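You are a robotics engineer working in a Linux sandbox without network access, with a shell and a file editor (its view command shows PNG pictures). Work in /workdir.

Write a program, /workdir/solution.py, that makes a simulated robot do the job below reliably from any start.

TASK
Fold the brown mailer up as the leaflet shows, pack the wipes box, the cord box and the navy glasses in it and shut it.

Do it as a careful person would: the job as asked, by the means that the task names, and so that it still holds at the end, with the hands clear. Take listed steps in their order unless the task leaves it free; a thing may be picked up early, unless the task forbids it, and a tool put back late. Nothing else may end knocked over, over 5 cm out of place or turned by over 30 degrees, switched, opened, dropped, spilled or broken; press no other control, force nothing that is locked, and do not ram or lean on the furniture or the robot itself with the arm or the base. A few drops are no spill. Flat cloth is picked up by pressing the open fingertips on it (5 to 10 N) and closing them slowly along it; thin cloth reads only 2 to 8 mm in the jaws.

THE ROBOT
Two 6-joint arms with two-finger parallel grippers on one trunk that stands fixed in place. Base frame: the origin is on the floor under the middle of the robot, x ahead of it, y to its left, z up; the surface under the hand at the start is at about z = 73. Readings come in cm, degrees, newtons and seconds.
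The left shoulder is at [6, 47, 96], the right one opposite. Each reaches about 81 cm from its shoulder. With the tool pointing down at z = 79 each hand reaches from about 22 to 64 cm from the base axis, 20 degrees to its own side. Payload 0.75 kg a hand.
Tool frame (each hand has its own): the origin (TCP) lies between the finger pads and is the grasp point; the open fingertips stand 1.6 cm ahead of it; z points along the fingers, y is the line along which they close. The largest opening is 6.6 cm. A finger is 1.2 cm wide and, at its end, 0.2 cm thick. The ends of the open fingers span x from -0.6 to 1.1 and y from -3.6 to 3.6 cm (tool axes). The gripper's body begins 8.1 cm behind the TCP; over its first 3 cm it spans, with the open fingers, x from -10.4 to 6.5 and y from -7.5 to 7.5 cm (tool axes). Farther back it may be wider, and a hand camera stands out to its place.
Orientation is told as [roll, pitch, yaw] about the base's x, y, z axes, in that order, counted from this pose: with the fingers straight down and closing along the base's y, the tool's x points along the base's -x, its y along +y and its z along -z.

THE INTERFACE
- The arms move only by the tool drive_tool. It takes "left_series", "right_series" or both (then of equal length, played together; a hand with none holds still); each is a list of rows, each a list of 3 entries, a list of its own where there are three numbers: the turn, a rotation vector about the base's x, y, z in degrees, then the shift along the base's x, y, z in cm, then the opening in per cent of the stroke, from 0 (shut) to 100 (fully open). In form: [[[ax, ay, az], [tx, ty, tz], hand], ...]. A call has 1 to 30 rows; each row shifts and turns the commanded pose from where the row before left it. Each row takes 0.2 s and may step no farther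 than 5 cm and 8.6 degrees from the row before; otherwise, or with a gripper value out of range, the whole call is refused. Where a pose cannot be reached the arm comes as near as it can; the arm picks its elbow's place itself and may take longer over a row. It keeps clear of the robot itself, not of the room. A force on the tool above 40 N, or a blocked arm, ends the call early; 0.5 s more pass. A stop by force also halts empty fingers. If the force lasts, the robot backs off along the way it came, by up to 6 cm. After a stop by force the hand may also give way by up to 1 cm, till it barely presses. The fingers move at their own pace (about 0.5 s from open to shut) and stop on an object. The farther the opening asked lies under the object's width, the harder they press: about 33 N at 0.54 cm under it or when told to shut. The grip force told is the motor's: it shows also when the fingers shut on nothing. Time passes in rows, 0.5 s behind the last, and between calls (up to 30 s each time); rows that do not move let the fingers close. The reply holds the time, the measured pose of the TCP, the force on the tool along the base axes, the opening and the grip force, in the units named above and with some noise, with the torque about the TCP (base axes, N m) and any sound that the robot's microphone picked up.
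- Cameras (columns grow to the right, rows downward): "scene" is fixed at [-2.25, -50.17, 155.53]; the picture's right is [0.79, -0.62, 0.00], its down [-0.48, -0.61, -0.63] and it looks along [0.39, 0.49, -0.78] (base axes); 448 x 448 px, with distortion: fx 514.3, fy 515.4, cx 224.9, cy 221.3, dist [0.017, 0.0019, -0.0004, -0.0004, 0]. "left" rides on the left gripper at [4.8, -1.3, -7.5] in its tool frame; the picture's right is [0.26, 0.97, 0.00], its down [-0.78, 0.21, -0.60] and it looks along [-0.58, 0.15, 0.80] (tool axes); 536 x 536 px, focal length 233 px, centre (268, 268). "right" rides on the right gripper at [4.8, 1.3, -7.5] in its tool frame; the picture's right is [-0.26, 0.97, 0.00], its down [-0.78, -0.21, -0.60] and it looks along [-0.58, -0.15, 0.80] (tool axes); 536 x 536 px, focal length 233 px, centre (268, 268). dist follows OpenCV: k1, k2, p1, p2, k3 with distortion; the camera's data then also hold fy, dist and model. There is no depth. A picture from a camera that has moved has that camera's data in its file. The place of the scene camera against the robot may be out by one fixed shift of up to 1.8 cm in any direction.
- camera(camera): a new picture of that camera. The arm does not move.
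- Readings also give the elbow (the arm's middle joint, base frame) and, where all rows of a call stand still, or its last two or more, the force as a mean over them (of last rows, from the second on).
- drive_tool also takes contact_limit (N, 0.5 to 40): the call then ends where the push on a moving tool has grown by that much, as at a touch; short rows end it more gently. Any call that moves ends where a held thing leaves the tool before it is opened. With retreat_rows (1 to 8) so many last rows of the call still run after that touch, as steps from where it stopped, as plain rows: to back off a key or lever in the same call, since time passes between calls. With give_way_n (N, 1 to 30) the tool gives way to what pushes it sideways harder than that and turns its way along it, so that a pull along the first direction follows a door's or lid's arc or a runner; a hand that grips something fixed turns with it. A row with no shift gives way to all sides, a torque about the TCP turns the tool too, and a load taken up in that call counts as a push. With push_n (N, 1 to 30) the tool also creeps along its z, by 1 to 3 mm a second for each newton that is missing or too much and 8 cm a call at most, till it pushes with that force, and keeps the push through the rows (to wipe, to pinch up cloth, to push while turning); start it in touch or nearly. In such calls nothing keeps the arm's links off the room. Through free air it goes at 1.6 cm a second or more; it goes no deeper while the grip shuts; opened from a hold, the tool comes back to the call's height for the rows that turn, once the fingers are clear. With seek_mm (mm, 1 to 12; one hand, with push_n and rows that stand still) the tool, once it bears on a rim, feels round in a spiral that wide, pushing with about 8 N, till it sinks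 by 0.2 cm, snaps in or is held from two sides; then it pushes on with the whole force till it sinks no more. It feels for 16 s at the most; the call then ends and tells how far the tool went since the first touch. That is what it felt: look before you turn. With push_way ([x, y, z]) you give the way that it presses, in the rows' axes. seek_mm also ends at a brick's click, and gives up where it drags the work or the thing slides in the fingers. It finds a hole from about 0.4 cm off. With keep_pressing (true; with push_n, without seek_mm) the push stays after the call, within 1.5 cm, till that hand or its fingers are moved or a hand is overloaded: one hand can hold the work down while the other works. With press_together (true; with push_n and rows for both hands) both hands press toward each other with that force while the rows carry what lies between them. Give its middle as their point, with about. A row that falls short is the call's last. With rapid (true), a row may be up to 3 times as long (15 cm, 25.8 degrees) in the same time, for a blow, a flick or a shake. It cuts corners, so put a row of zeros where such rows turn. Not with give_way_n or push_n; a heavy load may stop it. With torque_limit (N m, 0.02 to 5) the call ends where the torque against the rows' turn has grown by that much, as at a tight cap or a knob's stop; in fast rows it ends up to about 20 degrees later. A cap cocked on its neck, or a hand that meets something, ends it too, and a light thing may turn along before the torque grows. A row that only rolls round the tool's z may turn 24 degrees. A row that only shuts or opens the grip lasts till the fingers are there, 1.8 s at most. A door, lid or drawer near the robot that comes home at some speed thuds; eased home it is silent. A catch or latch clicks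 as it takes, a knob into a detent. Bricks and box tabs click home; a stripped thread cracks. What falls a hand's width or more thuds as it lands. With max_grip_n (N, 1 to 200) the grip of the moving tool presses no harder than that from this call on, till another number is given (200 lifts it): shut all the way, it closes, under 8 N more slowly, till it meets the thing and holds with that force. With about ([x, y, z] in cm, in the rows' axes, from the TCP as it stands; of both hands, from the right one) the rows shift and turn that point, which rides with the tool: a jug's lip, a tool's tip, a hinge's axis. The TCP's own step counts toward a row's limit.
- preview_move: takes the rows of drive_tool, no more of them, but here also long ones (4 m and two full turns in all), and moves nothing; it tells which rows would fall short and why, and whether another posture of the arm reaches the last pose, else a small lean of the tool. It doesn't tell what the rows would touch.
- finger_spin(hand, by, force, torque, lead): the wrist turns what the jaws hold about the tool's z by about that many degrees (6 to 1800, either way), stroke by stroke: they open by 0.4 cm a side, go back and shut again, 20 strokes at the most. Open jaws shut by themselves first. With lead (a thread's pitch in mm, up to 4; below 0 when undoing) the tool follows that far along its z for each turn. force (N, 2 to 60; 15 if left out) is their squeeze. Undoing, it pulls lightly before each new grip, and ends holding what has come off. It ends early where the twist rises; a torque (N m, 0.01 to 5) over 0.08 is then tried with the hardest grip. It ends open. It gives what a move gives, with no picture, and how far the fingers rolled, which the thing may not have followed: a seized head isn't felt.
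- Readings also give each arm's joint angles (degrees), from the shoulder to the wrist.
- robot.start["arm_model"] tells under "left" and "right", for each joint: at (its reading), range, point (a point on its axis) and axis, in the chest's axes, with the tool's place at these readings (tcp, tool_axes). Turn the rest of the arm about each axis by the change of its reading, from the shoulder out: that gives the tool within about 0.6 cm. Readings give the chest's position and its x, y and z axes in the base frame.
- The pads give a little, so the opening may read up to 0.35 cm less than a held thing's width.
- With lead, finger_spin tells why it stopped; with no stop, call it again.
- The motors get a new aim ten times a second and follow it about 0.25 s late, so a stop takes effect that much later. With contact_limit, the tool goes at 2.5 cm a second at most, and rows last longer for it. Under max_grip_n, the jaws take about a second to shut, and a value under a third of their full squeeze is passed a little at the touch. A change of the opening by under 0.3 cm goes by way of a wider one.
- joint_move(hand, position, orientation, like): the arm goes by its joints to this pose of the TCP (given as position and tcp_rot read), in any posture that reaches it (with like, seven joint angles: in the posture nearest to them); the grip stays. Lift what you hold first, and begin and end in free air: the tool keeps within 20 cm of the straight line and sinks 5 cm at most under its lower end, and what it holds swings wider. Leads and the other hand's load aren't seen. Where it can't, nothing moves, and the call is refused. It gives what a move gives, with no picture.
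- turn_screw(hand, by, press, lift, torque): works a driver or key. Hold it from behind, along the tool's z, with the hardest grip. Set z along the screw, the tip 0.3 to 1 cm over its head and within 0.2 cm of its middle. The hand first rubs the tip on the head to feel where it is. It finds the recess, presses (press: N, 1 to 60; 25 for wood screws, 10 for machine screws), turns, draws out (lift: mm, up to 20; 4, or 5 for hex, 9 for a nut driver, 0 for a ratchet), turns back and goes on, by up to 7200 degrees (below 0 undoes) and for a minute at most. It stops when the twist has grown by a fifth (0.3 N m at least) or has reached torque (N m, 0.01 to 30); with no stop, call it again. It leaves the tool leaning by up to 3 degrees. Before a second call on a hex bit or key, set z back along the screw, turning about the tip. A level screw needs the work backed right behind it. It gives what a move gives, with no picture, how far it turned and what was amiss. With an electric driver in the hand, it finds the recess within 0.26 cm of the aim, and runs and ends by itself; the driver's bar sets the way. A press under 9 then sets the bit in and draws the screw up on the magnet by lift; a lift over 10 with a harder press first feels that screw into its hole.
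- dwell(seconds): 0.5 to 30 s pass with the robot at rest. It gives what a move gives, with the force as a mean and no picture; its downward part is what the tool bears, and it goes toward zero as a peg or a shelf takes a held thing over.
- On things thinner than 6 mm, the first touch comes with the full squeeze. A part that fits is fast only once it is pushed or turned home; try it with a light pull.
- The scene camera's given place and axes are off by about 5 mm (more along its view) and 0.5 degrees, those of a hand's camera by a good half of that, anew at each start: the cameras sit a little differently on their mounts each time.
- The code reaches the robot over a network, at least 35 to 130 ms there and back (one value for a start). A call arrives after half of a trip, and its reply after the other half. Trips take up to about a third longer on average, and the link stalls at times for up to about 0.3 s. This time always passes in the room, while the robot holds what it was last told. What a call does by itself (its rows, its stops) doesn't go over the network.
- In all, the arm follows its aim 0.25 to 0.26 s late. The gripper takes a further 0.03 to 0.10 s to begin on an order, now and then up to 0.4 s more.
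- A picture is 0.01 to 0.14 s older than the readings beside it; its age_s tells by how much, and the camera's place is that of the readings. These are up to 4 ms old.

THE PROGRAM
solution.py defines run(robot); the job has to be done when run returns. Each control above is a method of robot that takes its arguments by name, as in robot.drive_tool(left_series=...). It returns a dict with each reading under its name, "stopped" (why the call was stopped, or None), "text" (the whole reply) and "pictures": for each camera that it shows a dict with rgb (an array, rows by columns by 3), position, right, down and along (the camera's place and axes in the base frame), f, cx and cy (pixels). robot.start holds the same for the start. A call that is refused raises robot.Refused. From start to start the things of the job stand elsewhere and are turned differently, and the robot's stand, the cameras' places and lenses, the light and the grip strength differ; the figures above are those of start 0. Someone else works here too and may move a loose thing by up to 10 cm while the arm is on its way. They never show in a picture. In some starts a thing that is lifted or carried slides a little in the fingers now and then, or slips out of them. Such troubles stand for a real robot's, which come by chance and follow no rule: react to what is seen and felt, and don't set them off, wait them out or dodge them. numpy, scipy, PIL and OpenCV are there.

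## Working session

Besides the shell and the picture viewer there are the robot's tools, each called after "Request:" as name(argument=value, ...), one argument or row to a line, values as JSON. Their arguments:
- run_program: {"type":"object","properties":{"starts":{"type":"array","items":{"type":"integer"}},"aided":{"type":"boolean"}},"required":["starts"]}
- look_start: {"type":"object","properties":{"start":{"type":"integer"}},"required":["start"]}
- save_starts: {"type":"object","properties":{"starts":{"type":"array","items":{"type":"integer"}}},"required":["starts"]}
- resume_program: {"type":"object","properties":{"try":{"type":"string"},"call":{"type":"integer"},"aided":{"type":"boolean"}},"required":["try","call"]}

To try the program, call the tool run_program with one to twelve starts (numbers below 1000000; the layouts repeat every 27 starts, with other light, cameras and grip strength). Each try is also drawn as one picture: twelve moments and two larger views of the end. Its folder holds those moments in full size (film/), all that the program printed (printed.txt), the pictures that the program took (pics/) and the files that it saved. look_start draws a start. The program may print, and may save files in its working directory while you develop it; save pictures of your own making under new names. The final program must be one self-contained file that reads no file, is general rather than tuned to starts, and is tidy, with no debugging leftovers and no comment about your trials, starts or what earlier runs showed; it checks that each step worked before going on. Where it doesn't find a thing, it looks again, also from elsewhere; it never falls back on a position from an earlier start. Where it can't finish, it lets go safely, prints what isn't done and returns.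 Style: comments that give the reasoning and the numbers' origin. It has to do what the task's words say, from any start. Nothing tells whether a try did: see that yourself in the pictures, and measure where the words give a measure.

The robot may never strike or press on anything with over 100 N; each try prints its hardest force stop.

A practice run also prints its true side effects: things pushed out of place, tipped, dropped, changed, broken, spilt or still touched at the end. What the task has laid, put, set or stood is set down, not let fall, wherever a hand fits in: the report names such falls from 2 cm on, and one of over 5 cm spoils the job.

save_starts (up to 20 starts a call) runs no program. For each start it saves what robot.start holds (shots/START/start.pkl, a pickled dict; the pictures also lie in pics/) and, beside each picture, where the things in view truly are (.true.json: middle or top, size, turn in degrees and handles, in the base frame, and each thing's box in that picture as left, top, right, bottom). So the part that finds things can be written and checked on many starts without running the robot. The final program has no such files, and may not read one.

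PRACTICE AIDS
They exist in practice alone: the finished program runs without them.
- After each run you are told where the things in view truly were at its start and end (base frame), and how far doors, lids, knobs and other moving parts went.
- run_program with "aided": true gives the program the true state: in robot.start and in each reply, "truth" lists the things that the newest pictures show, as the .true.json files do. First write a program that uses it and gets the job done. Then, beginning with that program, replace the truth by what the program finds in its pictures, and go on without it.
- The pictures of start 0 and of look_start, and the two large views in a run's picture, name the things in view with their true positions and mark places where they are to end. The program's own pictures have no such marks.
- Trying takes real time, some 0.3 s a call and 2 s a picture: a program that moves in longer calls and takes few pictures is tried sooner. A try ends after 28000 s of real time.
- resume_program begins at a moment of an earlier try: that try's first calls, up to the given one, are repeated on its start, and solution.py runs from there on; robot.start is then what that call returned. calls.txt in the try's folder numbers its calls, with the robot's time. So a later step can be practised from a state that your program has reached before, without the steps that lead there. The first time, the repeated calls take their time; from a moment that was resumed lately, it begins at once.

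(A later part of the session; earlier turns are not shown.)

```bash
cd /workdir && cat src/d_2fold.py
```

```text
# ---------------------------------------------------------------- folding the tray
# A crease keeps 0.55 of what it was bent beyond 9 degrees, so a panel that is to stand by itself
# has to be folded nearly flat. One hand holds the blank down while the other works.

# The lid's end is within a low hand's reach with the base at NEAR; from FAR on the hands get
# between the front wall and the robot's deck.
NEAR, FAR = 31.3, 38.5


def below(angle, stages):
    """The stages of a fold that lie beyond the angle which the panel already has."""
    return [stage for stage in stages if stage[0] > angle]


class Folder(Hands):
    def prise(self, side, crease, edge, inward, axes, angle, force):
        """Lift an edge that lies flat on the table, by the friction of a fingertip pushed against it.

        The hand turns half as far as the panel, or the edge would roll off the fingertip.
        """
        def at(point, push=(0, 0, 0), lift=0.0):
            fold, half = (Mailer(0, 0, 0, {crease: lift * share}) for share in (1, 0.5))
            return self.mailer.pose(side, fold.point(crease, *point), half.frames[crease][0] @ axes, STROKE,
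                                    fold.frames[crease][0] @ push, (CORNER, STROKE / 2, 0))

        start = vec(*edge, 0) - inward * 0.5
        self.travel({side: at(start + Z)}, 4, 0.12)
        self.go({side: [at(start), at(start, -3 * Z)]}, pace=0.4)
        rep('touch', side)
        edge = vec(*edge, (self.arms[side].pose().tip - at(start).tip)[2])
        # The fingertip sticks on the table at first. Eased slowly, it slides to the edge before it rises.
        easing = [at(edge, force * inward + up * Z) for up in np.linspace(-8, 2.5, 12)]
        rising = [at(edge, force * inward + 2.5 * Z, lift) for lift in (*np.arange(0.5, 4, 0.5), *np.linspace(5, angle, 6))]
        self.work({side: easing + rising}, pace=0.4)
        rep('up', side)
        self.go({side: [at(edge, lift=angle), at(edge - 2 * inward, lift=angle)]}, pace=1.0, free=True)

    def lift_lid(self, side, attempt):
        """Crease the lid a little by its wing's far edge, so that the tuck flap stays off the table."""
        self.hold_down(-side, (10, -1))
        self.prise(side, "lid", (20.4, 9.9), rot_z(22) @ -X, rot_z(22) @ rot_y(5) @ aim(-90, 68), 44, 11 + attempt)
        self.look({"lid": 12})

    def peg(self, side, back, depth=2.0):
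        """The shut fingers behind the side edge of the tuck flap, with the back wall at an angle."""
        bent = self.mailer.folded({"back": back})
        axes = aim(np.interp(back, (25, 60), (-72, -85)), np.interp(back, (0, 15, 100, 130), (42, 27, 27, 35)))
        pose = bent.pose(side, bent.point("lid", 23.2, 8.1, -1.2), axes, spot=(0, 0, -2.0))
        return shifted(pose, Z * max(0.0, TABLE + 1.05 - pose.tip[2]) + unit(pose.axes[:, 2] * (1, 1, 0)) * (depth - 2.0))

    def raise_back(self, side, attempt):
        """Lift the lid from beneath, till the back wall keeps a slant."""
        self.hold_down(-side, (-1.5, 3))
        angle = self.mailer.angles["back"]
        self.travel({side: self.peg(side, angle - 2, depth=-0.5)}, 3, 0.12)
        self.go({side: [self.peg(side, angle + more, depth=2.4) for more in (-2, 6, 15)]}, pace=0.7)
        rep('peg15', side)
        self.go({side: [self.peg(side, a, depth=2.4) for a in (30, 45, 60, 72, 84 + 6 * attempt)]}, pace=1.5)
        rep('peg', side)
        self.go({side: [*(self.peg(side, a) for a in (72, 60, 45, 27)), self.peg(side, 27, depth=-2)]}, pace=2.0, free=True)
        self.look({"back": 26, "lid": 18})

    def tip_blank(self, side, attempt):
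        """Crease the front wall by holding it down and pulling all the rest up by the tuck flap.

        The wall is too short and stiff to be prised up by friction.
        """
        def round_tuck(back, lid, gap=5.5, front=0.0):
            heading, roll = (np.interp(back + lid, (40, 90), row) for row in ((-70, -90), (-35, 0)))
            point = self.mailer.folded({"back": back, "lid": lid}).point("lid", 23.5, 5.7, -gap / 7)
            return self.mailer.pose(side, point + 2 * HALF_DEPTH * (rot_y(-front) @ X - X), aim(heading, 24, roll), gap)

        self.hold_down(-side, (-7.0, 0.5))
        back, lid = self.mailer.angles["back"], self.mailer.angles["lid"]
        self.travel({side: round_tuck(back, lid)}, 6, 0.3)
        # Only with the lid upright can the arm lay its pads flat on the flap.
        self.go({side: [round_tuck(45, 20), round_tuck(66, 24)]}, pace=1.5)
        self.go({side: round_tuck(66, 24, 0.0)}, rest=3, max_grip_n=200)
        rep('pinched', side)
        self.work({side: [round_tuck(66, 24, 0.0, front) for front in (15, 30, 46 + 4 * attempt)]}, pace=1.0)
        rep('tipped', *SIDES)
        self.go({side: round_tuck(66, 24, 0.0, 15)}, pace=1.5)
        last = round_tuck(back + 15, lid, front=14)
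        self.go({side: [round_tuck(66, 24, front=15)] * 3 + [last, backed(last, 6)]}, pace=1.5, free=True)
        rep('off')
        # The blank stays tipped while the wall is held, so it is let down slowly.
        self.go({-side: shifted(self.arms[-side].goal, 1.5 * Z)}, pace=0.15)
        self.mailer = self.mailer.folded({"front": 14})
        self.travel({side: self.lookout(side, STATIONS[0], (0, 0, 0))})
        self.hold_down(-side, (2.8, 1.5))
        self.look({"front": 14, "back": back})

    def flatten(self, side, press, angle):
        """Press a wall nearly flat.

        At 148 degrees the ears' roots bear on the base, and it takes some 30 N at the wall's top to bend the ears
        back. The push is raised by what the reading leaves below the 40 N that stop the robot.
        """
        arm, force = self.arms[side], 12.0
        self.work({side: [press(141, 10), press(angle, force)]}, pace=0.5, rest=1)
        for _ in range(5):
            rep(f'flat {force:.0f}', side)
            if self.halted or (arm.pose().tip - press(angle).tip)[2] < 0.25:
                break
            force = min(force + 0.8 * (36 - np.linalg.norm(arm.force)), 30)
            self.work({side: press(angle, force)}, rest=2)

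    def raise_front(self, side, attempt):
        """Hook a fingertip behind the front wall's edge and fold it over."""
        def hook(angle, force=0.0, clear=0.0):
            radius, depth = (WALL, np.interp(angle, (25, 90), (room, 1.2))) if angle < 105 else (5.8 - 0.2 * attempt, 0)
            edge = self.mailer.folded({"front": angle}).point("front", -HALF_DEPTH - radius, 5.5, 0)
            push = unit((1, 0, np.interp(angle, (20, 90, 135, 160), (0.4, 0, -1.5, -2.5))))
            return self.mailer.pose(side, edge - clear * X, rot_y(-4 - 0.15 * min(angle, 135)) @ aim(-90, 75, 180),
                                    STROKE, force * push, (-CORNER, STROKE / 2 + 0.1, -depth))

        self.hold_down(-side, (2.8, 1.5))
        start = self.mailer.angles["front"]
        room = min(1.2, WALL * sin(start) - 0.3)
        self.travel({side: hook(start, clear=0.8)}, 4, 0.12)
        self.work({side: [hook(*stage) for stage in ((start, 5 + attempt), *below(start, ((35, 7), (50, 6))))]}, pace=0.5)
        self.work({side: [hook(*stage) for stage in below(start, ((65, 5), (80, 4), (95, 4), (115, 4), (135, 5)))]}, pace=0.8)
        rep('135', side)
        self.flatten(side, hook, 163)
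        last = hook(70, clear=0.8)
        self.go({side: [hook(135), hook(110), hook(85), last, backed(last, 3)]}, pace=1.0, free=True)
        self.look({"front": 83, ("front ear", LEFT): -35, ("front ear", RIGHT): -35})

    def hold_strip(self, side):
        self.hold_down(side, (0, 17.5), aim(-90, 45), STROKE)

    def crease_back(self, side, attempt):
        """Swing the lid forward as far as the back wall follows it."""
        self.hold_strip(-side)
        angle = self.mailer.angles["back"] - 5
        self.travel({side: self.peg(side, angle, depth=-2)}, 3, 0.2)
        self.work({side: [self.peg(side, a) for a in np.linspace(angle, 140 + 2 * attempt, 9)]}, pace=1.5)
        rep('140', *SIDES)
        self.go({side: [*(self.peg(side, a) for a in (130, 115, 100, 85, 70)), self.peg(side, 68, depth=-4)]},
                pace=2.5, free=True)
        self.look({"back": 65, "lid": 10})

    def press_back(self, side, attempt):
        """Press the back wall down, and bend the lid back, out of the way of the front wall and of the side walls."""
        def press(angle, force=0.0, clear=0.0):
            v, heading, dip, roll = (np.interp(angle, (75, 100, 120, 140), row) for row in (
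                (7.6, 6.8, 5.5, 5.5), (-110, -114, -122, -135), (32, 38, 48, 58), (0, 0, -6, -12)))
            point = self.mailer.folded({"back": angle}).point("back", 11.2, v, -0.25) + clear * X
            return self.mailer.pose(side, point, aim(heading, dip, roll),
                                    push=force * unit((-1, 0, np.interp(angle, (90, 135), (0, -2.5)))))

        def behind_lid(lid, depth=2.0, clear=0.0):
            point = self.mailer.folded({"lid": lid}).point("lid", 23.4, 8.1, 1.5 + clear)
            return self.mailer.pose(-side, point, aim(-94, 27), spot=(0, 0, -depth))

        self.hold_strip(-side)
        start, lid = self.mailer.angles["back"], min(self.mailer.angles["lid"], 13)
        self.travel({side: press(min(start, 75), clear=1.8)}, 7, 0.3)
        self.work({side: [press(75, 1, 0.8), press(100, 2), press(120, 3), press(135, 5), press(141, 10)]}, pace=0.8)
        rep('141', side)
        if lid > -6:
            self.mailer = self.mailer.folded({"back": 141, "lid": lid})
            self.travel({-side: behind_lid(lid, -1, 0.8)}, 5, 0.5)
            self.work({-side: [behind_lid(lid, 2, 0.8), *(behind_lid(angle) for angle in (-15, -35, -52 - 3 * attempt))],
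                       side: [press(141, force) for force in (10, 14, 16, 18)]}, pace=1.2)
            rep('-52', *SIDES)
            self.go({-side: [behind_lid(-35), behind_lid(-12, 2, 0.8), behind_lid(-12, -3, 0.8)], side: press(143, 13)}, pace=1.5)
            self.mailer = self.mailer.folded({"back": 146, "lid": -19, ("back ear", LEFT): -20, ("back ear", RIGHT): -20})
            self.hold_strip(-side)
        self.flatten(side, press, 159)
        self.go({side: [press(135, 3), press(120, 1), press(100), press(78, clear=1.2)]}, pace=1.0, free=True)
        self.look({"back": 88, "lid": -18, ("back ear", LEFT): -33, ("back ear", RIGHT): -33})

    def hold_base(self, side):
        """Hold the base with the hand leaning out over the side wall, clear of the lid."""
        self.hold_down(side, (-0.3, 3.2), rot_x(-22) @ aim(0, 78, 180))

    def fold_ear(self, side, wall, attempt):
        """Sweep an ear round with the shut fingertips, nearly flat against its wall."""
        def sweep(angle, radius, force=0.0):
            axes = aim(np.interp(angle, (-30, 0, 90), (-100, -92, -75)), 43, -90) if end > 0 else aim(-92, 48, -128)
            behind, ahead = (self.mailer.folded({(ear, LEFT): angle}).point(
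                (ear, LEFT), end * (HALF_DEPTH + 2.2), EAR_CREASE + radius, z) for z in (-0.4, 0.6))
            return self.mailer.pose(side, behind, axes, push=force * (ahead - behind))

        ear, end = wall + " ear", PANELS[wall].out[0]
        self.hold_base(-side)
        start = self.mailer.angles[ear, side]
        self.travel({side: shifted(sweep(min(start, 30) - 5, 3.8), 1.8 * end * self.mailer.axes[:, 0])}, 6, 0.3)
        self.work({side: [*(sweep(angle, 3.5, 2.5) for angle in np.linspace(min(start, 30) + 15, 90, 6)),
                          sweep(115, 3.2, 2.5), sweep(140, 3.0, 2.5), sweep(158 + 4 * attempt, 3.0, 2.5)]}, pace=0.7)
        rep('160', side)
        self.go({side: [sweep(130, 3.0), sweep(95, 3.0), sweep(55, 3.2)]}, pace=1.0, free=True)
        self.look({(ear, side): 80, wall: self.mailer.angles[wall] - 8})

    def right_wall(self, side, wall, attempt):
        """Push a wall that has sagged upright; its ear would stand too high for the side wall to roll over."""
        def push(angle, force=0.0, clear=0.0):
            point = self.mailer.folded({wall: angle}).point(wall, end * (HALF_DEPTH + 3.6), EAR_CREASE, -0.9 - clear)
            return self.mailer.pose(side, point, aim(-90, 31, -20), push=-end * force * X, spot=(0, 0, -1.5))

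        end = PANELS[wall].out[0]
        self.hold_base(-side)
        start = self.mailer.angles[wall]
        self.travel({side: push(start, clear=1.0)}, 5, 0.3)
        self.work({side: [push(start), push(95, 3 + attempt)]}, pace=0.5, rest=1)
        rep('pushed', side)
        # Friction in the crease keeps the wall up only if it is let go slowly.
        self.go({side: [*(push(95 - 1.2 * k, (3 + attempt) * max(0, 1 - k / 8)) for k in range(1, 13)), push(80, clear=0.8)]},
                pace=0.5, free=True)
        self.look({wall: 82})

    def lift_side(self, side, attempt):
        """Crease a side's inner wall a little, so that a finger fits under it."""
        self.hold_base(-side)
        self.prise(side, ("inner", LEFT), (-2.3, SIDE_END), -Y, rot_x(-10) @ aim(0, 84), 52, 8 + attempt)
        self.look({("inner", side): 14})

    def raise_side(self, side, attempt):
        """Scoop a side's strip up with one finger, and crease its outer wall and its top."""
        def under(angles, push=(0, 0), radius=0.7, clear=0.0, lean=42):
            bent = self.mailer.folded(dict(zip(strip(LEFT), angles)))
            return self.mailer.pose(side, bent.point(("inner", LEFT), -0.5, 16.82 + radius, -clear),
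                                    rot_x(-lean) @ aim(0, 90), STROKE, (0, *push), (0, STROKE / 2, 0))

        self.hold_base(-side)
        outward = side * self.mailer.axes[:, 1]
        first, last = under((0, 0, 8), radius=5.6, clear=0.6, lean=30), under((40, 38, 14), clear=0.6)
        self.travel({side: shifted(first, 1.5 * outward + Z)}, 4, 0.3)
        self.place({side: shifted(first, 1.5 * outward)})
        self.go({side: [first, under((8, 0, 14), (0, 1), 4.2, 1.1, 38), under((20, 0, 20), (-0.5, 2), 2.8, 1.1),
                        under((38, 5, 15), (-1, 1.5), 1.5, 0.1), under((62, 8, 15), (-1.5, 1), 1.0), under((88, 10, 16), (-2, 0))]},
                pace=1.0)
        # The nearer to the inner crease the fingertip presses, the more of the fold goes to the stiffer top crease.
        self.work({side: [under((93, 35, 22), (-4, -4)), under((92, 65, 26), (-2, -9), lean=34),
                          under((92, 95, 28), (0, -12 - attempt), lean=26)]}, pace=0.3, rest=1)
        rep('65', side)
        self.go({side: [under((85, 55, 16), lean=34), under((62, 42, 14)), last, shifted(last, 6 * outward + Z)]},
                pace=2.0, free=True)
        self.look(dict(zip(strip(side), (40, 40, 15))))

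    def astride(self, side, inside, outside, height, force=0.0, lean=0.0, dip=72.0):
        """One fingertip on either side of a side wall, each given by its v."""
        gap = (outside - inside) / cos(lean)
        return self.mailer.pose(side, (0.4 - 0.25 * height, inside, height), rot_x(-lean) @ aim(0, dip, 180),
                                gap, -force * Z, (0, gap / 2, 0))

    def roll_side(self, side, attempt):
        """Roll the inner wall down over the ears with one finger, while the other backs the outer wall.

        The fingertip then presses it home low down and draws it downward, which takes the tab into its slot. The hand
        leans inward for that: flat pads would squeeze the top of the roll and lift the tab.
        """
        def behind(angles, clear=0.0):
            _, v, z = self.mailer.folded(dict(zip(strip(LEFT), angles))).point(("inner", LEFT), 0, 18.5, -clear)
            return self.astride(side, v, v + 3.8, z, lean=14, dip=82)

        def pinching(height, force=0.0):
            return self.astride(side, HALF_WIDTH - 0.8, HALF_WIDTH + 0.55, height, force, -6)

        self.hold_base(-side)
        foot, top, inner = (self.mailer.angles[name] for name in strip(side))
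        if top + inner < 80:
            self.travel({side: behind((foot, top, inner), 3.5)}, 0, 0.15)
            self.go({side: [behind((max(foot, 55), top, inner), 0.6), behind((max(foot, 65), top + 5, inner)),
                            behind((86, top + 15, inner + 5))]}, pace=0.7)
        else:
            # A strip that has sprung back is stood up by its outer wall first, or it would come down on the ears.
            backing = [self.mailer.folded({("outer", LEFT): angle}).point(("outer", LEFT), 0, 15.4, -0.2)
                       for angle in np.linspace(foot - 10, 90, 4)]
            backing = [self.astride(side, v - 4.6, v, z + 4.6, 0, 45, 82) for _, v, z in backing]
            self.travel({side: backing[0]}, 4, 0.15)
            self.go({side: backing[1:]}, pace=0.7)
        rep('86', side)
        self.work({side: [self.astride(side, 7.3, 11.1, 6.8, 4, 8), self.astride(side, 7.2, 11.0, 5.5, 4, 4)]}, pace=0.4)
        rep('5.5', side)
        self.work({side: [self.astride(side, 7.1, 10.8, 4.3, 2), self.astride(side, 7.1, 10.7, 1.3, 1)]}, pace=0.6)
        rep('1.3', side)
        self.work({side: pinching(1.8)._replace(push=self.mailer.axes @ vec(0, (7 + attempt) * side, 2))}, pace=0.15, rest=3)
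        rep('pinched', side)
        self.work({side: [pinching(1.8, 12), pinching(0.6, 12)]}, pace=0.3, rest=1)
        rep('slid', side)
        self.work({side: [pinching(0.7, 5), self.astride(side, 8.5, 10.6, 0.7, 2, -6), self.astride(side, 7.8, 11.2, 0.9)]}, rest=2)
        self.go({side: self.astride(side, 7.8, 11.2, 8)}, free=True)
        self.look({**dict(zip(strip(side), (90, 82, 98))), ("front ear", side): 89, ("back ear", side): 89})

    def seat_side(self, side, attempt):
        """Press on the top of a rolled side wall, so that its tab goes right home."""
        self.hold_base(-side)
        v = 9.3 - 0.1 * attempt
        self.travel({side: self.astride(side, v, v, 8)}, 2, 0.1)
        self.work({side: [self.astride(side, v, v, 6.8, force) for force in (0, 14 + 3 * attempt)]}, pace=0.4, rest=2)
        rep('top', side)
        self.go({side: [self.astride(side, v, v, z) for z in (6.8, 8.5)]}, free=True)
        # The tab clicks as it goes home, at times already while the wall is rolled.
        if self.rig.clicks > len(self.seated) or attempt >= 2:
            self.seated.add(side)
        self.look(dict.fromkeys((*strip(side), ("front ear", side), ("back ear", side)), 90))

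    def make_side(self, side):
        outer, top, inner = strip(side)

        def rolled(_=None):
            angles = self.mailer.angles
            return angles[outer] > 84 and angles[top] + angles[inner] > 160

        for wall in ("front", "back"):
            self.until(lambda angles: angles[wall] > 77, self.right_wall, side, wall)
        self.until(lambda angles: 2 * angles[outer] + angles[top] + angles[inner] > 5, self.lift_side, side)
        self.until(lambda angles: angles[outer] > 25, self.raise_side, side)
        for _ in range(2):
            self.until(rolled, self.roll_side, side)
            self.until(lambda _: side in self.seated or not rolled(), self.seat_side, side)
            if rolled():
                return
            self.seated.discard(side)
        raise Trouble(f"the {NAME[side]} side wall does not stay rolled")

    def fold_tray(self, y, hand):
        """Steps 2 to 5 of the leaflet: front and back wall up, ears in, side walls up and rolled."""
        self.seated = set()
        if self.mailer.angles["back"] < 14:
            self.spot = NEAR, y
            self.until(lambda angles: angles["lid"] + 1.5 * angles["back"] > 7, self.lift_lid, hand)
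            self.until(lambda angles: angles["back"] > 14, self.raise_back, hand)
        self.spot = FAR, y
        hand = LEFT if y >= 0 else RIGHT
        self.until(lambda angles: angles["front"] > 6.5, self.tip_blank, hand)
        self.until(lambda angles: angles["front"] > 74 and angles["front ear", hand] < -15, self.raise_front, hand)
        self.until(lambda angles: angles["back"] > 52, self.crease_back, hand)
        self.until(lambda angles: angles["back"] > 78 and angles["lid"] < -6, self.press_back, hand)
        for side, wall in itertools.product((-hand, hand), ("back", "front")):
            self.until(lambda angles: angles[wall + " ear", side] > 62, self.fold_ear, side, wall)
        for side in (hand, -hand):
            self.make_side(side)
```

```bash
cd /workdir && cat src/d_1hands.py
```

```text
# ---------------------------------------------------------------- getting about and looking

CORNER = 0.55       # half the width of a fingertip
TRIES = 4
# The left hand's tip, heading, dip and roll for the first pictures. The wrist is turned in many
# ways, so that each joint's miscount shows by itself.
SURVEY = ((34, 12, 20, 0, 80, 0), (28, 17, 12, -90, 90, -45), (41, 13, 18, -60, 60, 0), (37, 13, 18, -30, 65, 170),
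          (40, 24, 13, -120, 30, 0), (34, 24, 11, -90, 45, -135), (41, 13, 14, -120, 30, 180), (35, 25, 16, -65, 45, 140))
# Two places for a camera beside the mailer, some 30 degrees apart as seen from it.
STATIONS = ((-2, 27, 24), (13, 31, 15))


def lowest_spot(axes, gap):
    """The corner of the fingertips that meets a level surface first."""
    return vec(0.4 - CORNER * np.tanh(30 * axes[2, 0]), -gap / 2 * np.tanh(30 * axes[2, 1]), 0)


def deck_distance(points):
    """The robot's deck ends at x = 17.6 and has its top at z = 83.3."""
    return np.maximum(points[:, 0] - 17.6, points[:, 2] - 83.3).min()


class Hands:
    """Moves the hands round the mailer, and keeps up with how it lies."""

    def __init__(self, robot):
        self.rig = Rig(robot)
        self.arms = self.rig.arms
        self.mailer = None  # as it should be now
        self.seen = None    # as it was at the last full look
        self.halted = False
        self.holds = {}     # where on the mailer a hand holds it down
        self.spot = None    # where the mailer has to lie for the work in hand

    def go(self, paths, **options):
        self.halted = False
        if not self.rig.move(paths, **options):
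            raise Trouble("an arm was stopped")

    def work(self, paths, **options):
        """A stroke against the card. After a stop the further strokes are left out, up to the move that lets go."""
        holding = {side: arm.goal._replace(push=0.8 * arm.goal.push) for side, arm in self.arms.items() if side not in paths}
        if not self.halted and not self.rig.move(paths, **options):
            self.halted = True
            rep('!! halted', *SIDES)
            if holding:     # a stop ends the other hand's push too
                self.rig.move(holding)

    def place(self, paths, **options):
        if not self.rig.place(paths, **options):
            raise Trouble("an arm was stopped")

    def clearance(self, side, pose):
        """How far a hand keeps from the mailer, the deck, and things up to 2 cm high on the table."""
        points = hand_points(side, pose)
        return min(self.mailer.distance(points), deck_distance(points), points[:, 2].min() - TABLE - 2)

    def route(self, side, start, end):
        """The way between two poses that keeps clear best: straight, or round the side."""
        arm, ways = self.arms[side], [[start, end]]
        other = KDTree(hand_points(-side, self.arms[-side].goal))
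        for v, z in itertools.product((22, 30), (16, 11)):
            hub = self.mailer.pose(side, (-3, v, z), start.axes).tip
            middle = arm.between(start, end, 0.5)._replace(tip=hub)
            wide = [shifted(pose, side * Y * np.clip(side * (hub - pose.tip)[1], 0, 12)) for pose in (start, end)]
            ways += [[start, middle, end], [start, start._replace(tip=hub), end._replace(tip=hub), end],
                     [start, wide[0], middle, wide[1], end]]
        best, least = None, np.inf
        for way in ways:
            risk = 0.0
            for a, b in zip(way, way[1:]):
                count = int(max(np.linalg.norm(b.tip - a.tip) / 2.5, arm.swing(a, b) / 12)) + 1
                for pose in (arm.between(a, b, (k + 0.5) / count) for k in range(count) if risk < least):
                    room = min(self.clearance(side, pose), arm.slack(pose) / 3 + 2,
                               other.query(hand_points(side, pose), distance_upper_bound=3)[0].min() - 1)
                    risk += max(0.0, 1.8 - room) ** 3
            if risk < least:
                best, least = way, risk
            if least < 0.2:
                break
        DEV_ROUTE(locals())
        return best

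    def travel(self, targets, approach=0.0, within=2.0):
        """Bring hands to poses in free air: out along the fingers, across, and in along the fingers."""
        paths = {}
        for side, target in targets.items():
            here = backed(self.arms[side].goal, 0)
            clear = next((pose for pose in (backed(here, distance) for distance in range(8))
                          if self.clearance(side, pose) > 2), backed(here, 8))
            slowing = [backed(target, distance) for distance in (3, 1.5, 0.5, 0) if distance < approach]
            paths[side] = [here, *self.route(side, clear, backed(target, approach)), *slowing]
            self.holds.pop(side, None)
        self.place(paths, within=within, pace=4.0)

    def withdraw(self):
        """Let go of whatever the hands hold or press on, and back them off."""
        order = sorted(self.arms.items(), key=lambda item: item[0] in self.holds)
        self.rig.carrying, self.halted, self.holds = False, False, {}
        for side, arm in order:
            pose = arm.pose()._replace(gap=min(arm.opening + 1.5, STROKE) if arm.opening > 0.1 else 0.0)
            self.rig.move({side: pose}, rest=2, max_grip_n=200)
            if self.mailer and self.clearance(side, pose) < 2:
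                self.rig.move({side: backed(pose, 5)}, pace=1.5, free=True)

    def view(self, side):
        picture = self.rig.robot.camera(camera=NAME[side])["pictures"][NAME[side]]
        return View(self.arms[side], picture, self.arms[-side])

    def survey(self):
        """Calibrate on the flat blank. Gives the pictures."""
        for _ in range(3):
            views = []
            for *tip, heading, dip, roll in SURVEY:
                self.rig.move({side: Mailer(0, 0, 0).pose(side, tip, aim(heading, dip, roll), STROKE) for side in SIDES},
                              pace=4.0, rest=1, free=True)
                views += [self.view(side) for side in SIDES]
            self.mailer = self.seen = calibrate(views)
            if self.mailer:
                return views
        raise Trouble("the flat mailer was not found")

    def lookout(self, side, station, target):
        """The pose that aims a hand's camera at a target; the fingers leave the most in view 8 degrees off their line."""
        sight = vec(*target) - station
        axes = aim(atan2(sight[1], sight[0]), atan2(-sight[2], np.hypot(*sight[:2])) + 8)
        return self.mailer.pose(side, station, axes, STROKE, spot=mount(LEFT)[0] - TIP * Z)

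    def look(self, expected=None):
        """Look at the mailer with the free hands; `expected` gives the creases that were just worked on."""
        self.mailer = self.mailer.folded(expected or {})
        corners = dict(zip(PANELS, self.mailer.corners()))
        middle = np.mean([corners[name].mean(0) for name in expected or ["lid"]], 0)
        target = np.minimum(0.6 * (middle - self.mailer.centre) @ self.mailer.axes, (12, 12, 4))
        views = [self.view(side) for side in self.holds]
        free = [side for side in SIDES if side not in self.holds]
        for station in STATIONS[::-1]:
            self.travel({side: self.lookout(side, station, target * (1, side, 1)) for side in free})
            views += [self.view(side) for side in free]
        self.follow(views, self.seen)
        self.seen = self.mailer
        return views

    def glance(self):
        """Check on the mailer from where the hands are."""
        self.follow([self.view(side) for side in SIDES], self.mailer)

    def follow(self, views, before):
        expected, found = self.mailer, track(views, self.mailer, before)
        if not found:
            raise Trouble("the mailer was not recognised")
        self.mailer = found
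        if self.holds and np.linalg.norm(found.centre - expected.centre) > 2.5:
            raise Trouble("the mailer has got away from the holding hand")

    def realign(self):
        """Bring the mailer to its spot, square to the robot. The arms reach all of it only within these bounds."""
        for attempt in range(TRIES if self.spot else 0):
            ahead, aside = self.mailer.centre[:2] - self.spot
            if -1.1 < ahead < 1.4 and abs(aside) < 2 and abs(self.mailer.yaw) < 6:
                return
            self.drag(attempt)

    def drag(self, attempt):
        """Slide the mailer under the fingertips: pressed on a side that lies flat, or on the top of one that stands."""
        def pressing(side, share):
            mailer = start.toward(*self.spot, share)
            outer, top, _ = (start.angles[name] for name in strip(side))
            if start.angles["back"] < 5:
                point, dip, roll = (8, 12, CARD), 68, 180
            elif outer < 15:
                point, dip, roll = (0, 15.0, CARD), 68 if start.angles["back"] < 45 else 52, 180
            elif top < 70:
                point, dip, roll = (-0.3, 6.5, CARD), 68, 180
            else:
                point, dip, roll = (-1.7, 9.55, WALL + CARD), 40, 0
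            axes = aim(-90 - side * mailer.yaw, dip, roll)
            return mailer.pose(side, point, axes, spot=lowest_spot(axes, 0))

        start = self.mailer
        self.travel({side: shifted(pressing(side, 0), 1.5 * Z) for side in SIDES}, 6, 0.3)
        paths, load = {}, -(10 + 2 * attempt) * Z
        for side in SIDES:
            poses = [pressing(side, share) for share in np.linspace(0, 1, 5)]
            way = poses[-1].tip - poses[-2].tip
            pull = (5.0 + attempt) * way / (np.linalg.norm(way) + 0.05)
            paths[side] = [poses[0], poses[0]._replace(push=load), *(pose._replace(push=pull + load) for pose in poses[1:])]
        self.work(paths, pace=0.7)
        rep('dragged', *SIDES)
        self.go({side: [arm.pose()._replace(push=load), shifted(arm.pose(), 2 * Z)] for side, arm in self.arms.items()},
                pace=0.7, free=True)
        self.mailer = start.toward(*self.spot, 1)
        self.look()

    def until(self, done, step, *args):
        """Repeat a step till the mailer is seen to be as it should. Each step is told its try's number."""
        upset = None
        for attempt in range(TRIES + 1):
            try:
                if upset:
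                    self.withdraw()
                    self.look()
                    upset = None
                # Once a fold has been tried again, a little less will do.
                if done({name: angle * (1 + 0.025 * max(attempt - 1, 0)) for name, angle in self.mailer.angles.items()}):
                    return
                if attempt < TRIES:
                    rep(f"== {step.__name__}{args} {attempt}")
                    self.realign()
                    step(*args, attempt)
            except Trouble as trouble:
                rep(f"!! {trouble}", *SIDES)
                upset = trouble
        raise Trouble(f"the step '{step.__name__.replace('_', ' ')}' failed {TRIES} times")

    def hold_down(self, side, point, axes=aim(-90, 58, 180), gap=0.0):
        """Press the blank on the table with both fingertips; 22 N hold against a push of 10 N."""
        if self.holds.get(side) == point:
            return
        if -side in self.holds:
            self.travel({-side: self.lookout(-side, STATIONS[0], (2, 0, 3))})
        pose = self.mailer.pose(side, (*point, CARD), axes, gap, spot=lowest_spot(axes, gap))
        self.travel({side: shifted(pose, 1.2 * Z)}, 8, 0.3)
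        self.go({side: [pose, pose._replace(push=-22 * Z)]}, pace=0.5)
        # Friction adds to the reading, which has to keep well under the 40 N that stop the robot.
        excess = np.linalg.norm(self.arms[side].force) - 24
        if excess > 2:
            self.go({side: pose._replace(push=(min(excess, 6) - 22) * Z)})
        self.holds[side] = point
        rep("held", side)
        self.glance()
```

```bash
cd /workdir && cat src/a_core.py src/b_model.py
```

```text
import itertools
import re
from collections import namedtuple
from functools import cache, cached_property

import cv2
import numpy as np
from scipy.linalg import block_diag
from scipy.optimize import least_squares
from scipy.spatial import KDTree
from scipy.spatial.transform import Rotation

# ---------------------------------------------------------------- geometry
# Lengths are in cm, angles in degrees and forces in newtons throughout.

X, Y, Z = np.eye(3)
LEFT, RIGHT = 1, -1
SIDES = (LEFT, RIGHT)
NAME = {LEFT: "left", RIGHT: "right"}


class Trouble(Exception):
    """A step could not be done; the text says which."""


def vec(*values):
    return np.array(values, float)


def unit(v):
    return np.asarray(v, float) / np.linalg.norm(v)


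def sin(angle):
    return np.sin(np.radians(angle))


def cos(angle):
    return np.cos(np.radians(angle))


def atan2(y, x):
    return np.degrees(np.arctan2(y, x))


def wrap(angle, period=360.0):
    return (angle + period / 2) % period - period / 2


def rot_x(a):
    c, s = cos(a), sin(a)
    return np.array([[1, 0, 0], [0, c, -s], [0, s, c]])


def rot_y(a):
    c, s = cos(a), sin(a)
    return np.array([[c, 0, s], [0, 1, 0], [-s, 0, c]])


def rot_z(a):
    c, s = cos(a), sin(a)
    return np.array([[c, -s, 0], [s, c, 0], [0, 0, 1]])


def turn(rotation_vector):
    return Rotation.from_rotvec(rotation_vector, degrees=True).as_matrix()


def turn_of(matrix):
    return Rotation.from_matrix(matrix).as_rotvec(degrees=True)


def tool_axes(along, x_hint):
    """The tool's axes with the fingers along a direction and x as near to a hint as can be."""
    z = unit(along)
    x = unit(x_hint - z * (x_hint @ z))
    return np.column_stack([x, np.cross(z, x), z])


# ---------------------------------------------------------------- the arms
# Link lengths and joint ranges are those of robot.start["arm_model"].

ELBOW = vec(5.955, 0, 30)
FOREARM, HAND = 30.0, 19.97
TIP = 1.6                       # the fingertips stand this far ahead of the TCP
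STROKE = 6.6
FLANGE = np.array([[0, 0, 1.0], [0, 1, 0], [-1, 0, 0]])
JOINT_LOW, JOINT_HIGH = vec(-175, -104, 2, -175, -105, -175), vec(175, 70, 178, 175, 126, 175)
# The joints are springs with friction. Measured as command minus reading: degrees lost to
# friction, degrees of sag per N m of weight, and degrees given per N m from outside.
FRICTION = vec(0.29, 0.62, 0.52, 0.07, 0.11, 0.29)
SAG = vec(0, -0.11, -0.24, -1.2, -0.6, -0.8)
GIVE = vec(0.6, 0.22, 0.25, 0.72, 0.72, 1.0)

# A hand's goal: the point between the fingertips, the tool's axes, the opening, the force to exert.
Pose = namedtuple("Pose", "tip axes gap push", defaults=(np.zeros(3),))


def shoulder(side):
    return vec(6, 47 * side, 96)


def chain(side, q):
    """TCP, tool axes, and a point and the axis of each joint, at the joint angles q."""
    waist = rot_z(q[0])
    upper = waist @ rot_y(q[1])
    fore = upper @ rot_y(q[2] - 90)
    rolled = fore @ rot_x(q[3])
    hand = rolled @ rot_y(q[4]) @ rot_x(q[5])
    root = shoulder(side)
    elbow = root + upper @ ELBOW
    wrist = elbow + fore[:, 0] * FOREARM
    points = np.array([root, root, elbow, wrist, wrist, wrist])
    axes = np.array([Z, waist[:, 1], waist[:, 1], fore[:, 0], rolled[:, 1], hand[:, 0]])
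    return wrist + hand[:, 0] * HAND, hand @ FLANGE, points, axes


def solve_joints(side, tcp, axes, near=None):
    """The joint angles for a pose: with the wrist bent down, or the way that is nearer to `near`."""
    reach = tcp - axes[:, 2] * HAND - shoulder(side)
    upper, bend = np.linalg.norm(ELBOW), atan2(ELBOW[0], ELBOW[2])
    span = min(np.linalg.norm(reach), upper + FOREARM - 1e-6)
    lift = np.degrees(np.arccos((upper ** 2 + span ** 2 - FOREARM ** 2) / (2 * upper * span)))
    inner = np.degrees(np.arccos((upper ** 2 + FOREARM ** 2 - span ** 2) / (2 * upper * FOREARM)))
    arm = vec(atan2(reach[1], reach[0]), atan2(np.hypot(*reach[:2]), reach[2]) - lift - bend,
              180 - inner + bend)
    w = (rot_z(arm[0]) @ rot_y(arm[1] + arm[2] - 90)).T @ axes @ FLANGE.T
    wrist = vec(atan2(w[1, 0], -w[2, 0]), atan2(np.hypot(w[1, 0], w[2, 0]), w[0, 0]),
                atan2(w[0, 1], w[0, 2]))
    flipped = wrap(wrist * vec(1, -1, 1) + vec(180, 0, 180))
    if near is not None and abs(flipped - near[3:]).sum() < abs(wrist - near[3:]).sum():
        wrist = flipped
    return np.r_[arm, wrist]


def hand_parts(side, pose):
    """The hand as convex pieces, each by its corners: fingers, rail, motor block, camera, wrist."""
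    def block(x, y, z):
        return np.array(list(itertools.product(x, y, z)), float)

    half = pose.gap / 2
    # Distance behind the tip, half width and thickness of a finger, as the cameras show them.
    finger = np.vstack([block((-width, width), (half, half + thickness), (-back,))
                        for back, width, thickness in ((0, 0.55, 0.2), (4, 1.7, 2.1), (6.6, 2.7, 2.85), (9.3, 2.8, 2.85))])
    parts = (finger, finger * (1, -1, 1), block((-3, 3), (-7.5, 7.5), (-9.5, -13.6)),
             block((-10.8, -3), (-2.1, 2.1), (-10.6, -16.1)),
             block((3, 6.6), vec(-0.9, 0.9) - 1.3 * side, (-8.7, -11.1)), block((-3.2, 3), (-3, 3), (-13.6, -23.6)))
    return [part @ pose.axes.T + pose.tip for part in parts]


@cache
def hand_skin(side, gap):
    """Points on the hand, about a centimetre and a half apart, in its own axes."""
    share = np.linspace(0, 1, 9)[:, None, None, None]
    parts = hand_parts(side, Pose(np.zeros(3), np.eye(3), gap))
    points = np.vstack(parts + [(part[:, None] * share + part * (1 - share)).reshape(-1, 3) for part in parts])
    return points[np.unique(np.round(points / 1.6), axis=0, return_index=True)[1]]


def hand_points(side, pose):
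    return hand_skin(side, round(pose.gap)) @ pose.axes.T + pose.tip


def backed(pose, distance):
    """The pose drawn back along the fingers, with no force."""
    return pose._replace(tip=pose.tip - pose.axes[:, 2] * distance, push=np.zeros(3))


def shifted(pose, shift):
    return pose._replace(tip=pose.tip + shift, push=np.zeros(3))


class Arm:
    """Turns true poses into the commands that bring a soft, slightly miscounted arm there."""

    def __init__(self, side, reading):
        self.side, self.name = side, NAME[side]
        self.miscount = np.zeros(6)     # true joint angles minus read ones
        self.askew = np.zeros(6)        # turn and shift of the camera on its mount
        self.grey = np.full(3, 140.0)   # the bare table's colour to that camera
        self.drag = np.zeros(6)         # which way each joint last moved, from -1 to 1
        self.read(reading)
        self.goal = self.pose()
        self.resume()

    def read(self, reading):
        angles = np.delete(reading[self.name + "_joint angles"], 2).astype(float)
        angles[[0, 3, 5]] *= -self.side
        self.read_tcp = vec(*reading[self.name + "_position"])
        self.read_axes = Rotation.from_euler(
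            "xyz", reading[self.name + "_tcp_rot"], degrees=True).as_matrix() @ np.diag([-1, 1, -1])
        self.joints = solve_joints(self.side, self.read_tcp, self.read_axes, angles)
        self.opening = reading[self.name + "_opening"]
        self.force = vec(*reading.get(self.name + "_mean force", reading[self.name + "_wrist_force"]))

    def pose(self):
        """Where the hand truly is."""
        tcp, axes = chain(self.side, self.joints + self.miscount)[:2]
        return Pose(tcp + axes[:, 2] * TIP, axes, self.opening)

    def miss(self, pose):
        return np.linalg.norm(self.pose().tip - pose.tip)

    def is_free(self):
        """In free air a hand reads under 5 N, unless friction shows in that; 7 N push it off by 0.5 cm or more."""
        return np.linalg.norm(self.force) < 7 or self.miss(self.goal) < 0.4

    def resume(self, push=np.zeros(3)):
        """Plan on from where the hand is, exerting that force."""
        self.goal = self.pose()._replace(gap=self.goal.gap, push=push)
        self.planned = self.joints
        self.command = self.command_for(self.joints, push)

    def joints_for(self, pose, near=None):
        tcp = pose.tip - pose.axes[:, 2] * TIP
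        return solve_joints(self.side, tcp, pose.axes, near) - self.miscount

    def slack(self, pose):
        """How many degrees the joints keep from their ends, and the wrist from its dead point."""
        q = self.joints_for(pose)
        return min((q - JOINT_LOW).min(), (JOINT_HIGH - q).min(), q[2] - 14, q[4] - 14)

    def command_for(self, q, push):
        tcp, axes, points, pivots = chain(self.side, q)
        # Weight (N), centre and last carrying joint of the upper arm, the forearm and the hand.
        links = ((7.7, points[1] + 0.75 * (points[2] - points[1]), 1),
                 (7.3, points[2] + pivots[3] * 18.8, 2), (7.0, points[3] + axes @ vec(-2.2, 0, 9.8), 5))
        weight = sum((np.cross(centre - points, -load * Z) * pivots).sum(1) * (np.arange(6) <= last)
                     for load, centre, last in links) / 100
        outside = (np.cross(tcp + axes[:, 2] * TIP - points, push) * pivots).sum(1) / 100
        return chain(self.side, q + SAG * weight + FRICTION * self.drag + GIVE * outside)[:2]

    def step(self, pose):
        """The turn and shift of the command that take the hand on to a pose close by."""
        q = self.joints_for(pose, self.planned)
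        self.drag = np.clip(self.drag + (q - self.planned) / 0.06, -1, 1)
        before, self.command = self.command, self.command_for(q, pose.push)
        self.planned, self.goal = q, pose
        return turn_of(self.command[1] @ before[1].T), self.command[0] - before[0]

    def between(self, a, b, share):
        """A pose on the straight way from a to b.

        Wide turns follow the joints, which keeps the wrist clear of its dead point.
        """
        spin = turn_of(b.axes @ a.axes.T)
        axes = turn(spin * share) @ a.axes
        if self.swing(a, b) > 30:
            first, last = self.joints_for(a), self.joints_for(b)
            axes = chain(self.side, first + (last - first) * share + self.miscount)[1]
        return Pose(a.tip + (b.tip - a.tip) * share, axes, a.gap + (b.gap - a.gap) * share,
                    a.push + (b.push - a.push) * share)

    def swing(self, a, b):
        """How far the joint that turns most has to turn from a to b."""
        return abs(self.joints_for(b) - self.joints_for(a)).max()


class Rig:
    """Both arms, moved together along lists of poses."""

    def __init__(self, robot):
        self.robot = robot
        self.arms = {side: Arm(side, robot.start) for side in SIDES}
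        self.clicks = 0
        self.carrying = False

    def move(self, paths, pace=3.0, turn_pace=7.0, rest=0, free=False, **options):
        """Follow paths {side: poses} in step, at `pace` cm a row. False if the robot stopped short.

        With free, the hands end in free air, and their readings correct the planning.
        """
        paths = {side: [self.arms[side].goal, *([path] if isinstance(path, Pose) else path)]
                 for side, path in paths.items()}
        stages = []
        for index in range(1, max(map(len, paths.values()))):
            legs = {side: (path + path[-1:] * index)[index - 1:index + 1] for side, path in paths.items()}
            count = int(max(max(np.linalg.norm(b.tip - a.tip) / pace, np.linalg.norm(b.push - a.push) / 8,
                                self.arms[side].swing(a, b) / turn_pace)
                            for side, (a, b) in legs.items())) + 1
            stages += [{side: self.arms[side].between(a, b, k / count) for side, (a, b) in legs.items()}
                       for k in range(1, count + 1)]
        stages += stages[-1:] * rest
        while stages:
            stages = self.play(stages, options)
        if stages is None:
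            return False
        if free:
            loose = [side for side in paths if self.arms[side].is_free()]
            for side in loose:
                self.arms[side].resume()
            return len(loose) == len(paths)
        return True

    def play(self, stages, options):
        """Send as many stages as fit in one call. Gives those that remain, None if the way is barred."""
        rows, owners = {side: [] for side in stages[0]}, []
        for number, stage in enumerate(stages, 1):
            steps = {side: self.arms[side].step(pose) for side, pose in stage.items()}
            # A row may hold 8.6 degrees and 5 cm at the most, and a call 30 rows.
            parts = int(max(max(np.linalg.norm(spin) / 8.4, np.linalg.norm(shift) / 4.8)
                            for spin, shift in steps.values())) + 1
            for side, (spin, shift) in steps.items():
                opening = float(np.clip(stage[side].gap / STROKE * 100, 0, 100))
                rows[side] += [[(spin / parts).tolist(), (shift / parts).tolist(), opening]] * parts
            owners += [number] * parts
            if len(owners) > 26:
                break
        reply = self.robot.drive_tool(**{NAME[side] + "_series": rows[side] for side in rows}, **options)
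        self.clicks += reply["text"].count("click")
        still = {side: (arm.read_tcp, arm.read_axes) for side, arm in self.arms.items()
                 if all(np.linalg.norm(row[1]) < 0.01 for row in rows.get(side, ()))}
        for arm in self.arms.values():
            arm.read(reply)
        # A stop resets the commands of both hands, a pose out of reach that of the one.
        goals = {side: arm.goal for side, arm in self.arms.items()}
        reset = [arm for arm in self.arms.values()
                 if reply["stopped"] or arm.name + " hand out of reach" in reply["text"]]
        for arm in reset:
            arm.resume(-arm.force)
            arm.command = still.get(arm.side, arm.command)
        # Card that gives way between the fingers is taken for a lost load: both hands then go on.
        slid = re.search(r"stopped in row (\d+).*held thing left", reply["text"])
        if slid and not self.carrying:
            number = owners[min(int(slid[1]), len(owners)) - 1]
            return [{**goals, **stage} for stage in stages[min(number, len(stages) - 1):]]
        return None if reset else stages[owners[-1]:]

    def place(self, paths, within=0.1, **options):
        """Move through free air, and correct until the readings agree with the last poses."""
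        ends = {side: path if isinstance(path, Pose) else path[-1] for side, path in paths.items()}
        for _ in range(3):
            if not self.move(paths, free=True, **options):
                return False
            paths = {side: end for side, end in ends.items() if self.arms[side].miss(end) > within}
            if not paths:
                break
        return all(self.arms[side].miss(end) < 0.6 for side, end in paths.items())


# ---------------------------------------------------------------- the mailer
# Its own axes: u toward the lid, v to the left, z up, from the middle of the base on the table.
# The outlines were measured on pictures of the flat blank.

TABLE = 73.0
CARD = 0.3
HALF_DEPTH, HALF_WIDTH = 5.15, 9.83     # the base's creases
WALL = 6.3                              # from a wall's foot crease to its top
EAR_CREASE, WING_CREASE, TUCK_CREASE = 9.48, 8.7, 21.41
SIDE_END = 22.9                         # the free edge of an inner wall

# A panel hangs on its parent by a crease that lies `at` from the middle in the direction `out`.
Panel = namedtuple("Panel", "parent out at outline")


def cut_blank():
    def box(u0, u1, v):
        return np.array([(u0, -v), (u1, -v), (u1, v), (u0, v)], float)

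    panels = {
        # The base's angle is how far the lid's weight tips the whole blank backward.
        "base": Panel(None, -X, -HALF_DEPTH, box(-HALF_DEPTH, HALF_DEPTH, HALF_WIDTH)),
        "front": Panel("base", -X, HALF_DEPTH, box(-11.47, -HALF_DEPTH, EAR_CREASE)),
        "back": Panel("base", X, HALF_DEPTH, box(HALF_DEPTH, 11.45, EAR_CREASE)),
        "lid": Panel("back", X, 11.45, box(11.45, TUCK_CREASE, WING_CREASE)),
        "tuck": Panel("lid", X, TUCK_CREASE, np.array([
            (TUCK_CREASE, -8.25), (25.3, -8.25), (26.55, -7.7), (27.08, -6.3),
            (27.08, 6.3), (26.55, 7.7), (25.3, 8.25), (TUCK_CREASE, 8.25)])),
    }
    ear = np.array([(5.45, EAR_CREASE), (11.25, EAR_CREASE), (11.12, 11.7), (9.68, 14.25), (5.45, 14.25)])
    for side in SIDES:
        for name, parent, at, outline in (
                ("back ear", "back", EAR_CREASE, ear),
                ("front ear", "front", EAR_CREASE, ear[::-1] * (-1, 1)),
                ("outer", "base", HALF_WIDTH, [(-5.28, HALF_WIDTH), (5.28, HALF_WIDTH), (5.28, 16.12), (-5.28, 16.12)]),
                ("top", ("outer", side), 16.12, [(-4.85, 16.12), (4.85, 16.12), (4.85, 16.82), (-4.85, 16.82)]),
                ("inner", ("top", side), 16.82, [(-4.85, 16.82), (4.85, 16.82), (4.58, SIDE_END), (-4.58, SIDE_END)]),
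                ("wing", "lid", WING_CREASE, [(11.7, WING_CREASE), (20.8, WING_CREASE), (18.83, 14.07),
                                              (15.95, 14.07), (13.9, 12.67), (12.35, 10.85)])):
            panels[name, side] = Panel(parent, Y * side, at, (np.array(outline) * (1, side))[::side])
    return panels


PANELS = cut_blank()
SLABS = {name: np.array([(*corner, z) for corner in panel.outline for z in (0, CARD)]) for name, panel in PANELS.items()}


@cache
def borders(name):
    """The outward normal of each edge of a panel, and the edge's distance from the origin."""
    outline = PANELS[name].outline
    edges = np.roll(outline, -1, 0) - outline
    normals = edges[:, ::-1] * (1, -1) / np.linalg.norm(edges, axis=1)[:, None]
    return normals, (outline * normals).sum(1, keepdims=True)


def beyond(name, points):
    """How far points of the flat blank lie outside a panel; below zero within it."""
    normals, distances = borders(name)
    return (normals @ points[:, :2].T - distances).max(0)


def strip(side):
    """The three panels that are rolled into a side wall."""
    return ("outer", side), ("top", side), ("inner", side)


class Mailer:
    """Where the mailer lies, and how far each crease is folded."""

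    def __init__(self, x, y, yaw, angles=None):
        self.centre, self.yaw, self.axes = vec(x, y, TABLE), yaw, rot_z(yaw)
        self.angles = {**dict.fromkeys(PANELS, 0.0), **(angles or {})}

    def folded(self, angles):
        return Mailer(*self.centre[:2], self.yaw, {**self.angles, **angles})

    def toward(self, x, y, share):
        """The mailer a share of the way to lying square at a place."""
        return Mailer(*(self.centre[:2] * (1 - share) + vec(x, y) * share), self.yaw * (1 - share), self.angles)

    @cached_property
    def frames(self):
        """For each panel, the turn and shift that take it from the flat blank to its place."""
        frames = {}
        for name, panel in PANELS.items():
            angle = self.angles[name]
            fold = rot_y(-angle * panel.out[0]) if panel.out[0] else rot_x(angle * panel.out[1])
            pivot = panel.out * panel.at + Z * CARD / 2
            axes, origin = frames.get(panel.parent, (self.axes, self.centre))
            frames[name] = axes @ fold, origin + axes @ (pivot - fold @ pivot)
        return frames

    def point(self, panel, u, v, z=CARD / 2):
        """Where a point of the flat blank now is, in the mailer's own axes."""
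        axes, origin = self.frames[panel]
        return (axes @ vec(u, v, z) + origin - self.centre) @ self.axes

    def corners(self):
        """For each panel, the corners of both its faces."""
        return [SLABS[name] @ axes.T + origin for name, (axes, origin) in self.frames.items()]

    def distance(self, points):
        """How near the nearest of the points comes to the card."""
        nearest = np.inf
        for name, (axes, origin) in self.frames.items():
            flat = (points - origin) @ axes
            nearest = min(nearest, np.hypot(np.maximum(beyond(name, flat), 0), flat[:, 2] - CARD / 2).min())
        return nearest - CARD / 2

    def pose(self, side, point, axes, gap=0.0, push=(0, 0, 0), spot=(0, 0, 0)):
        """A hand's pose from the mailer's axes, given for the left hand and mirrored for the right.

        `spot` is the part of the hand that is to be at the point, from between the fingertips.
        """
        mirror = np.diag([1.0, side, 1.0])
        frame = self.axes @ mirror
        return Pose(self.centre + frame @ (vec(*point) - axes @ vec(*spot)), frame @ axes @ mirror,
                    gap, frame @ vec(*push))

    def on(self, side, panel, point, axes, gap=0.0, push=(0, 0, 0)):
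        """The same for a hand that rides on a panel: point and axes are those on the flat blank."""
        fold = self.axes.T @ self.frames[panel][0]
        return self.pose(side, self.point(panel, *point), fold @ axes, gap, push)


def aim(heading, dip, roll=0.0):
    """Tool axes with the fingers toward a heading, dipped below the level, closing on the level.

    The camera is then under the hand and its motor block on top; `roll` turns about the fingers.
    """
    return rot_z(heading) @ rot_y(dip) @ FLANGE @ rot_z(roll)


# ---------------------------------------------------------------- the things to pack

Thing = namedtuple("Thing", "name size")
WIPES = Thing("wipes box", (7.5, 5.0, 1.6))
CORD = Thing("cord box", (7.0, 4.5, 1.6))
GLASSES = Thing("navy glasses", (13.7, 4.7, 2.7))
THINGS = (WIPES, CORD, GLASSES)
Place = namedtuple("Place", "foot yaw")
```

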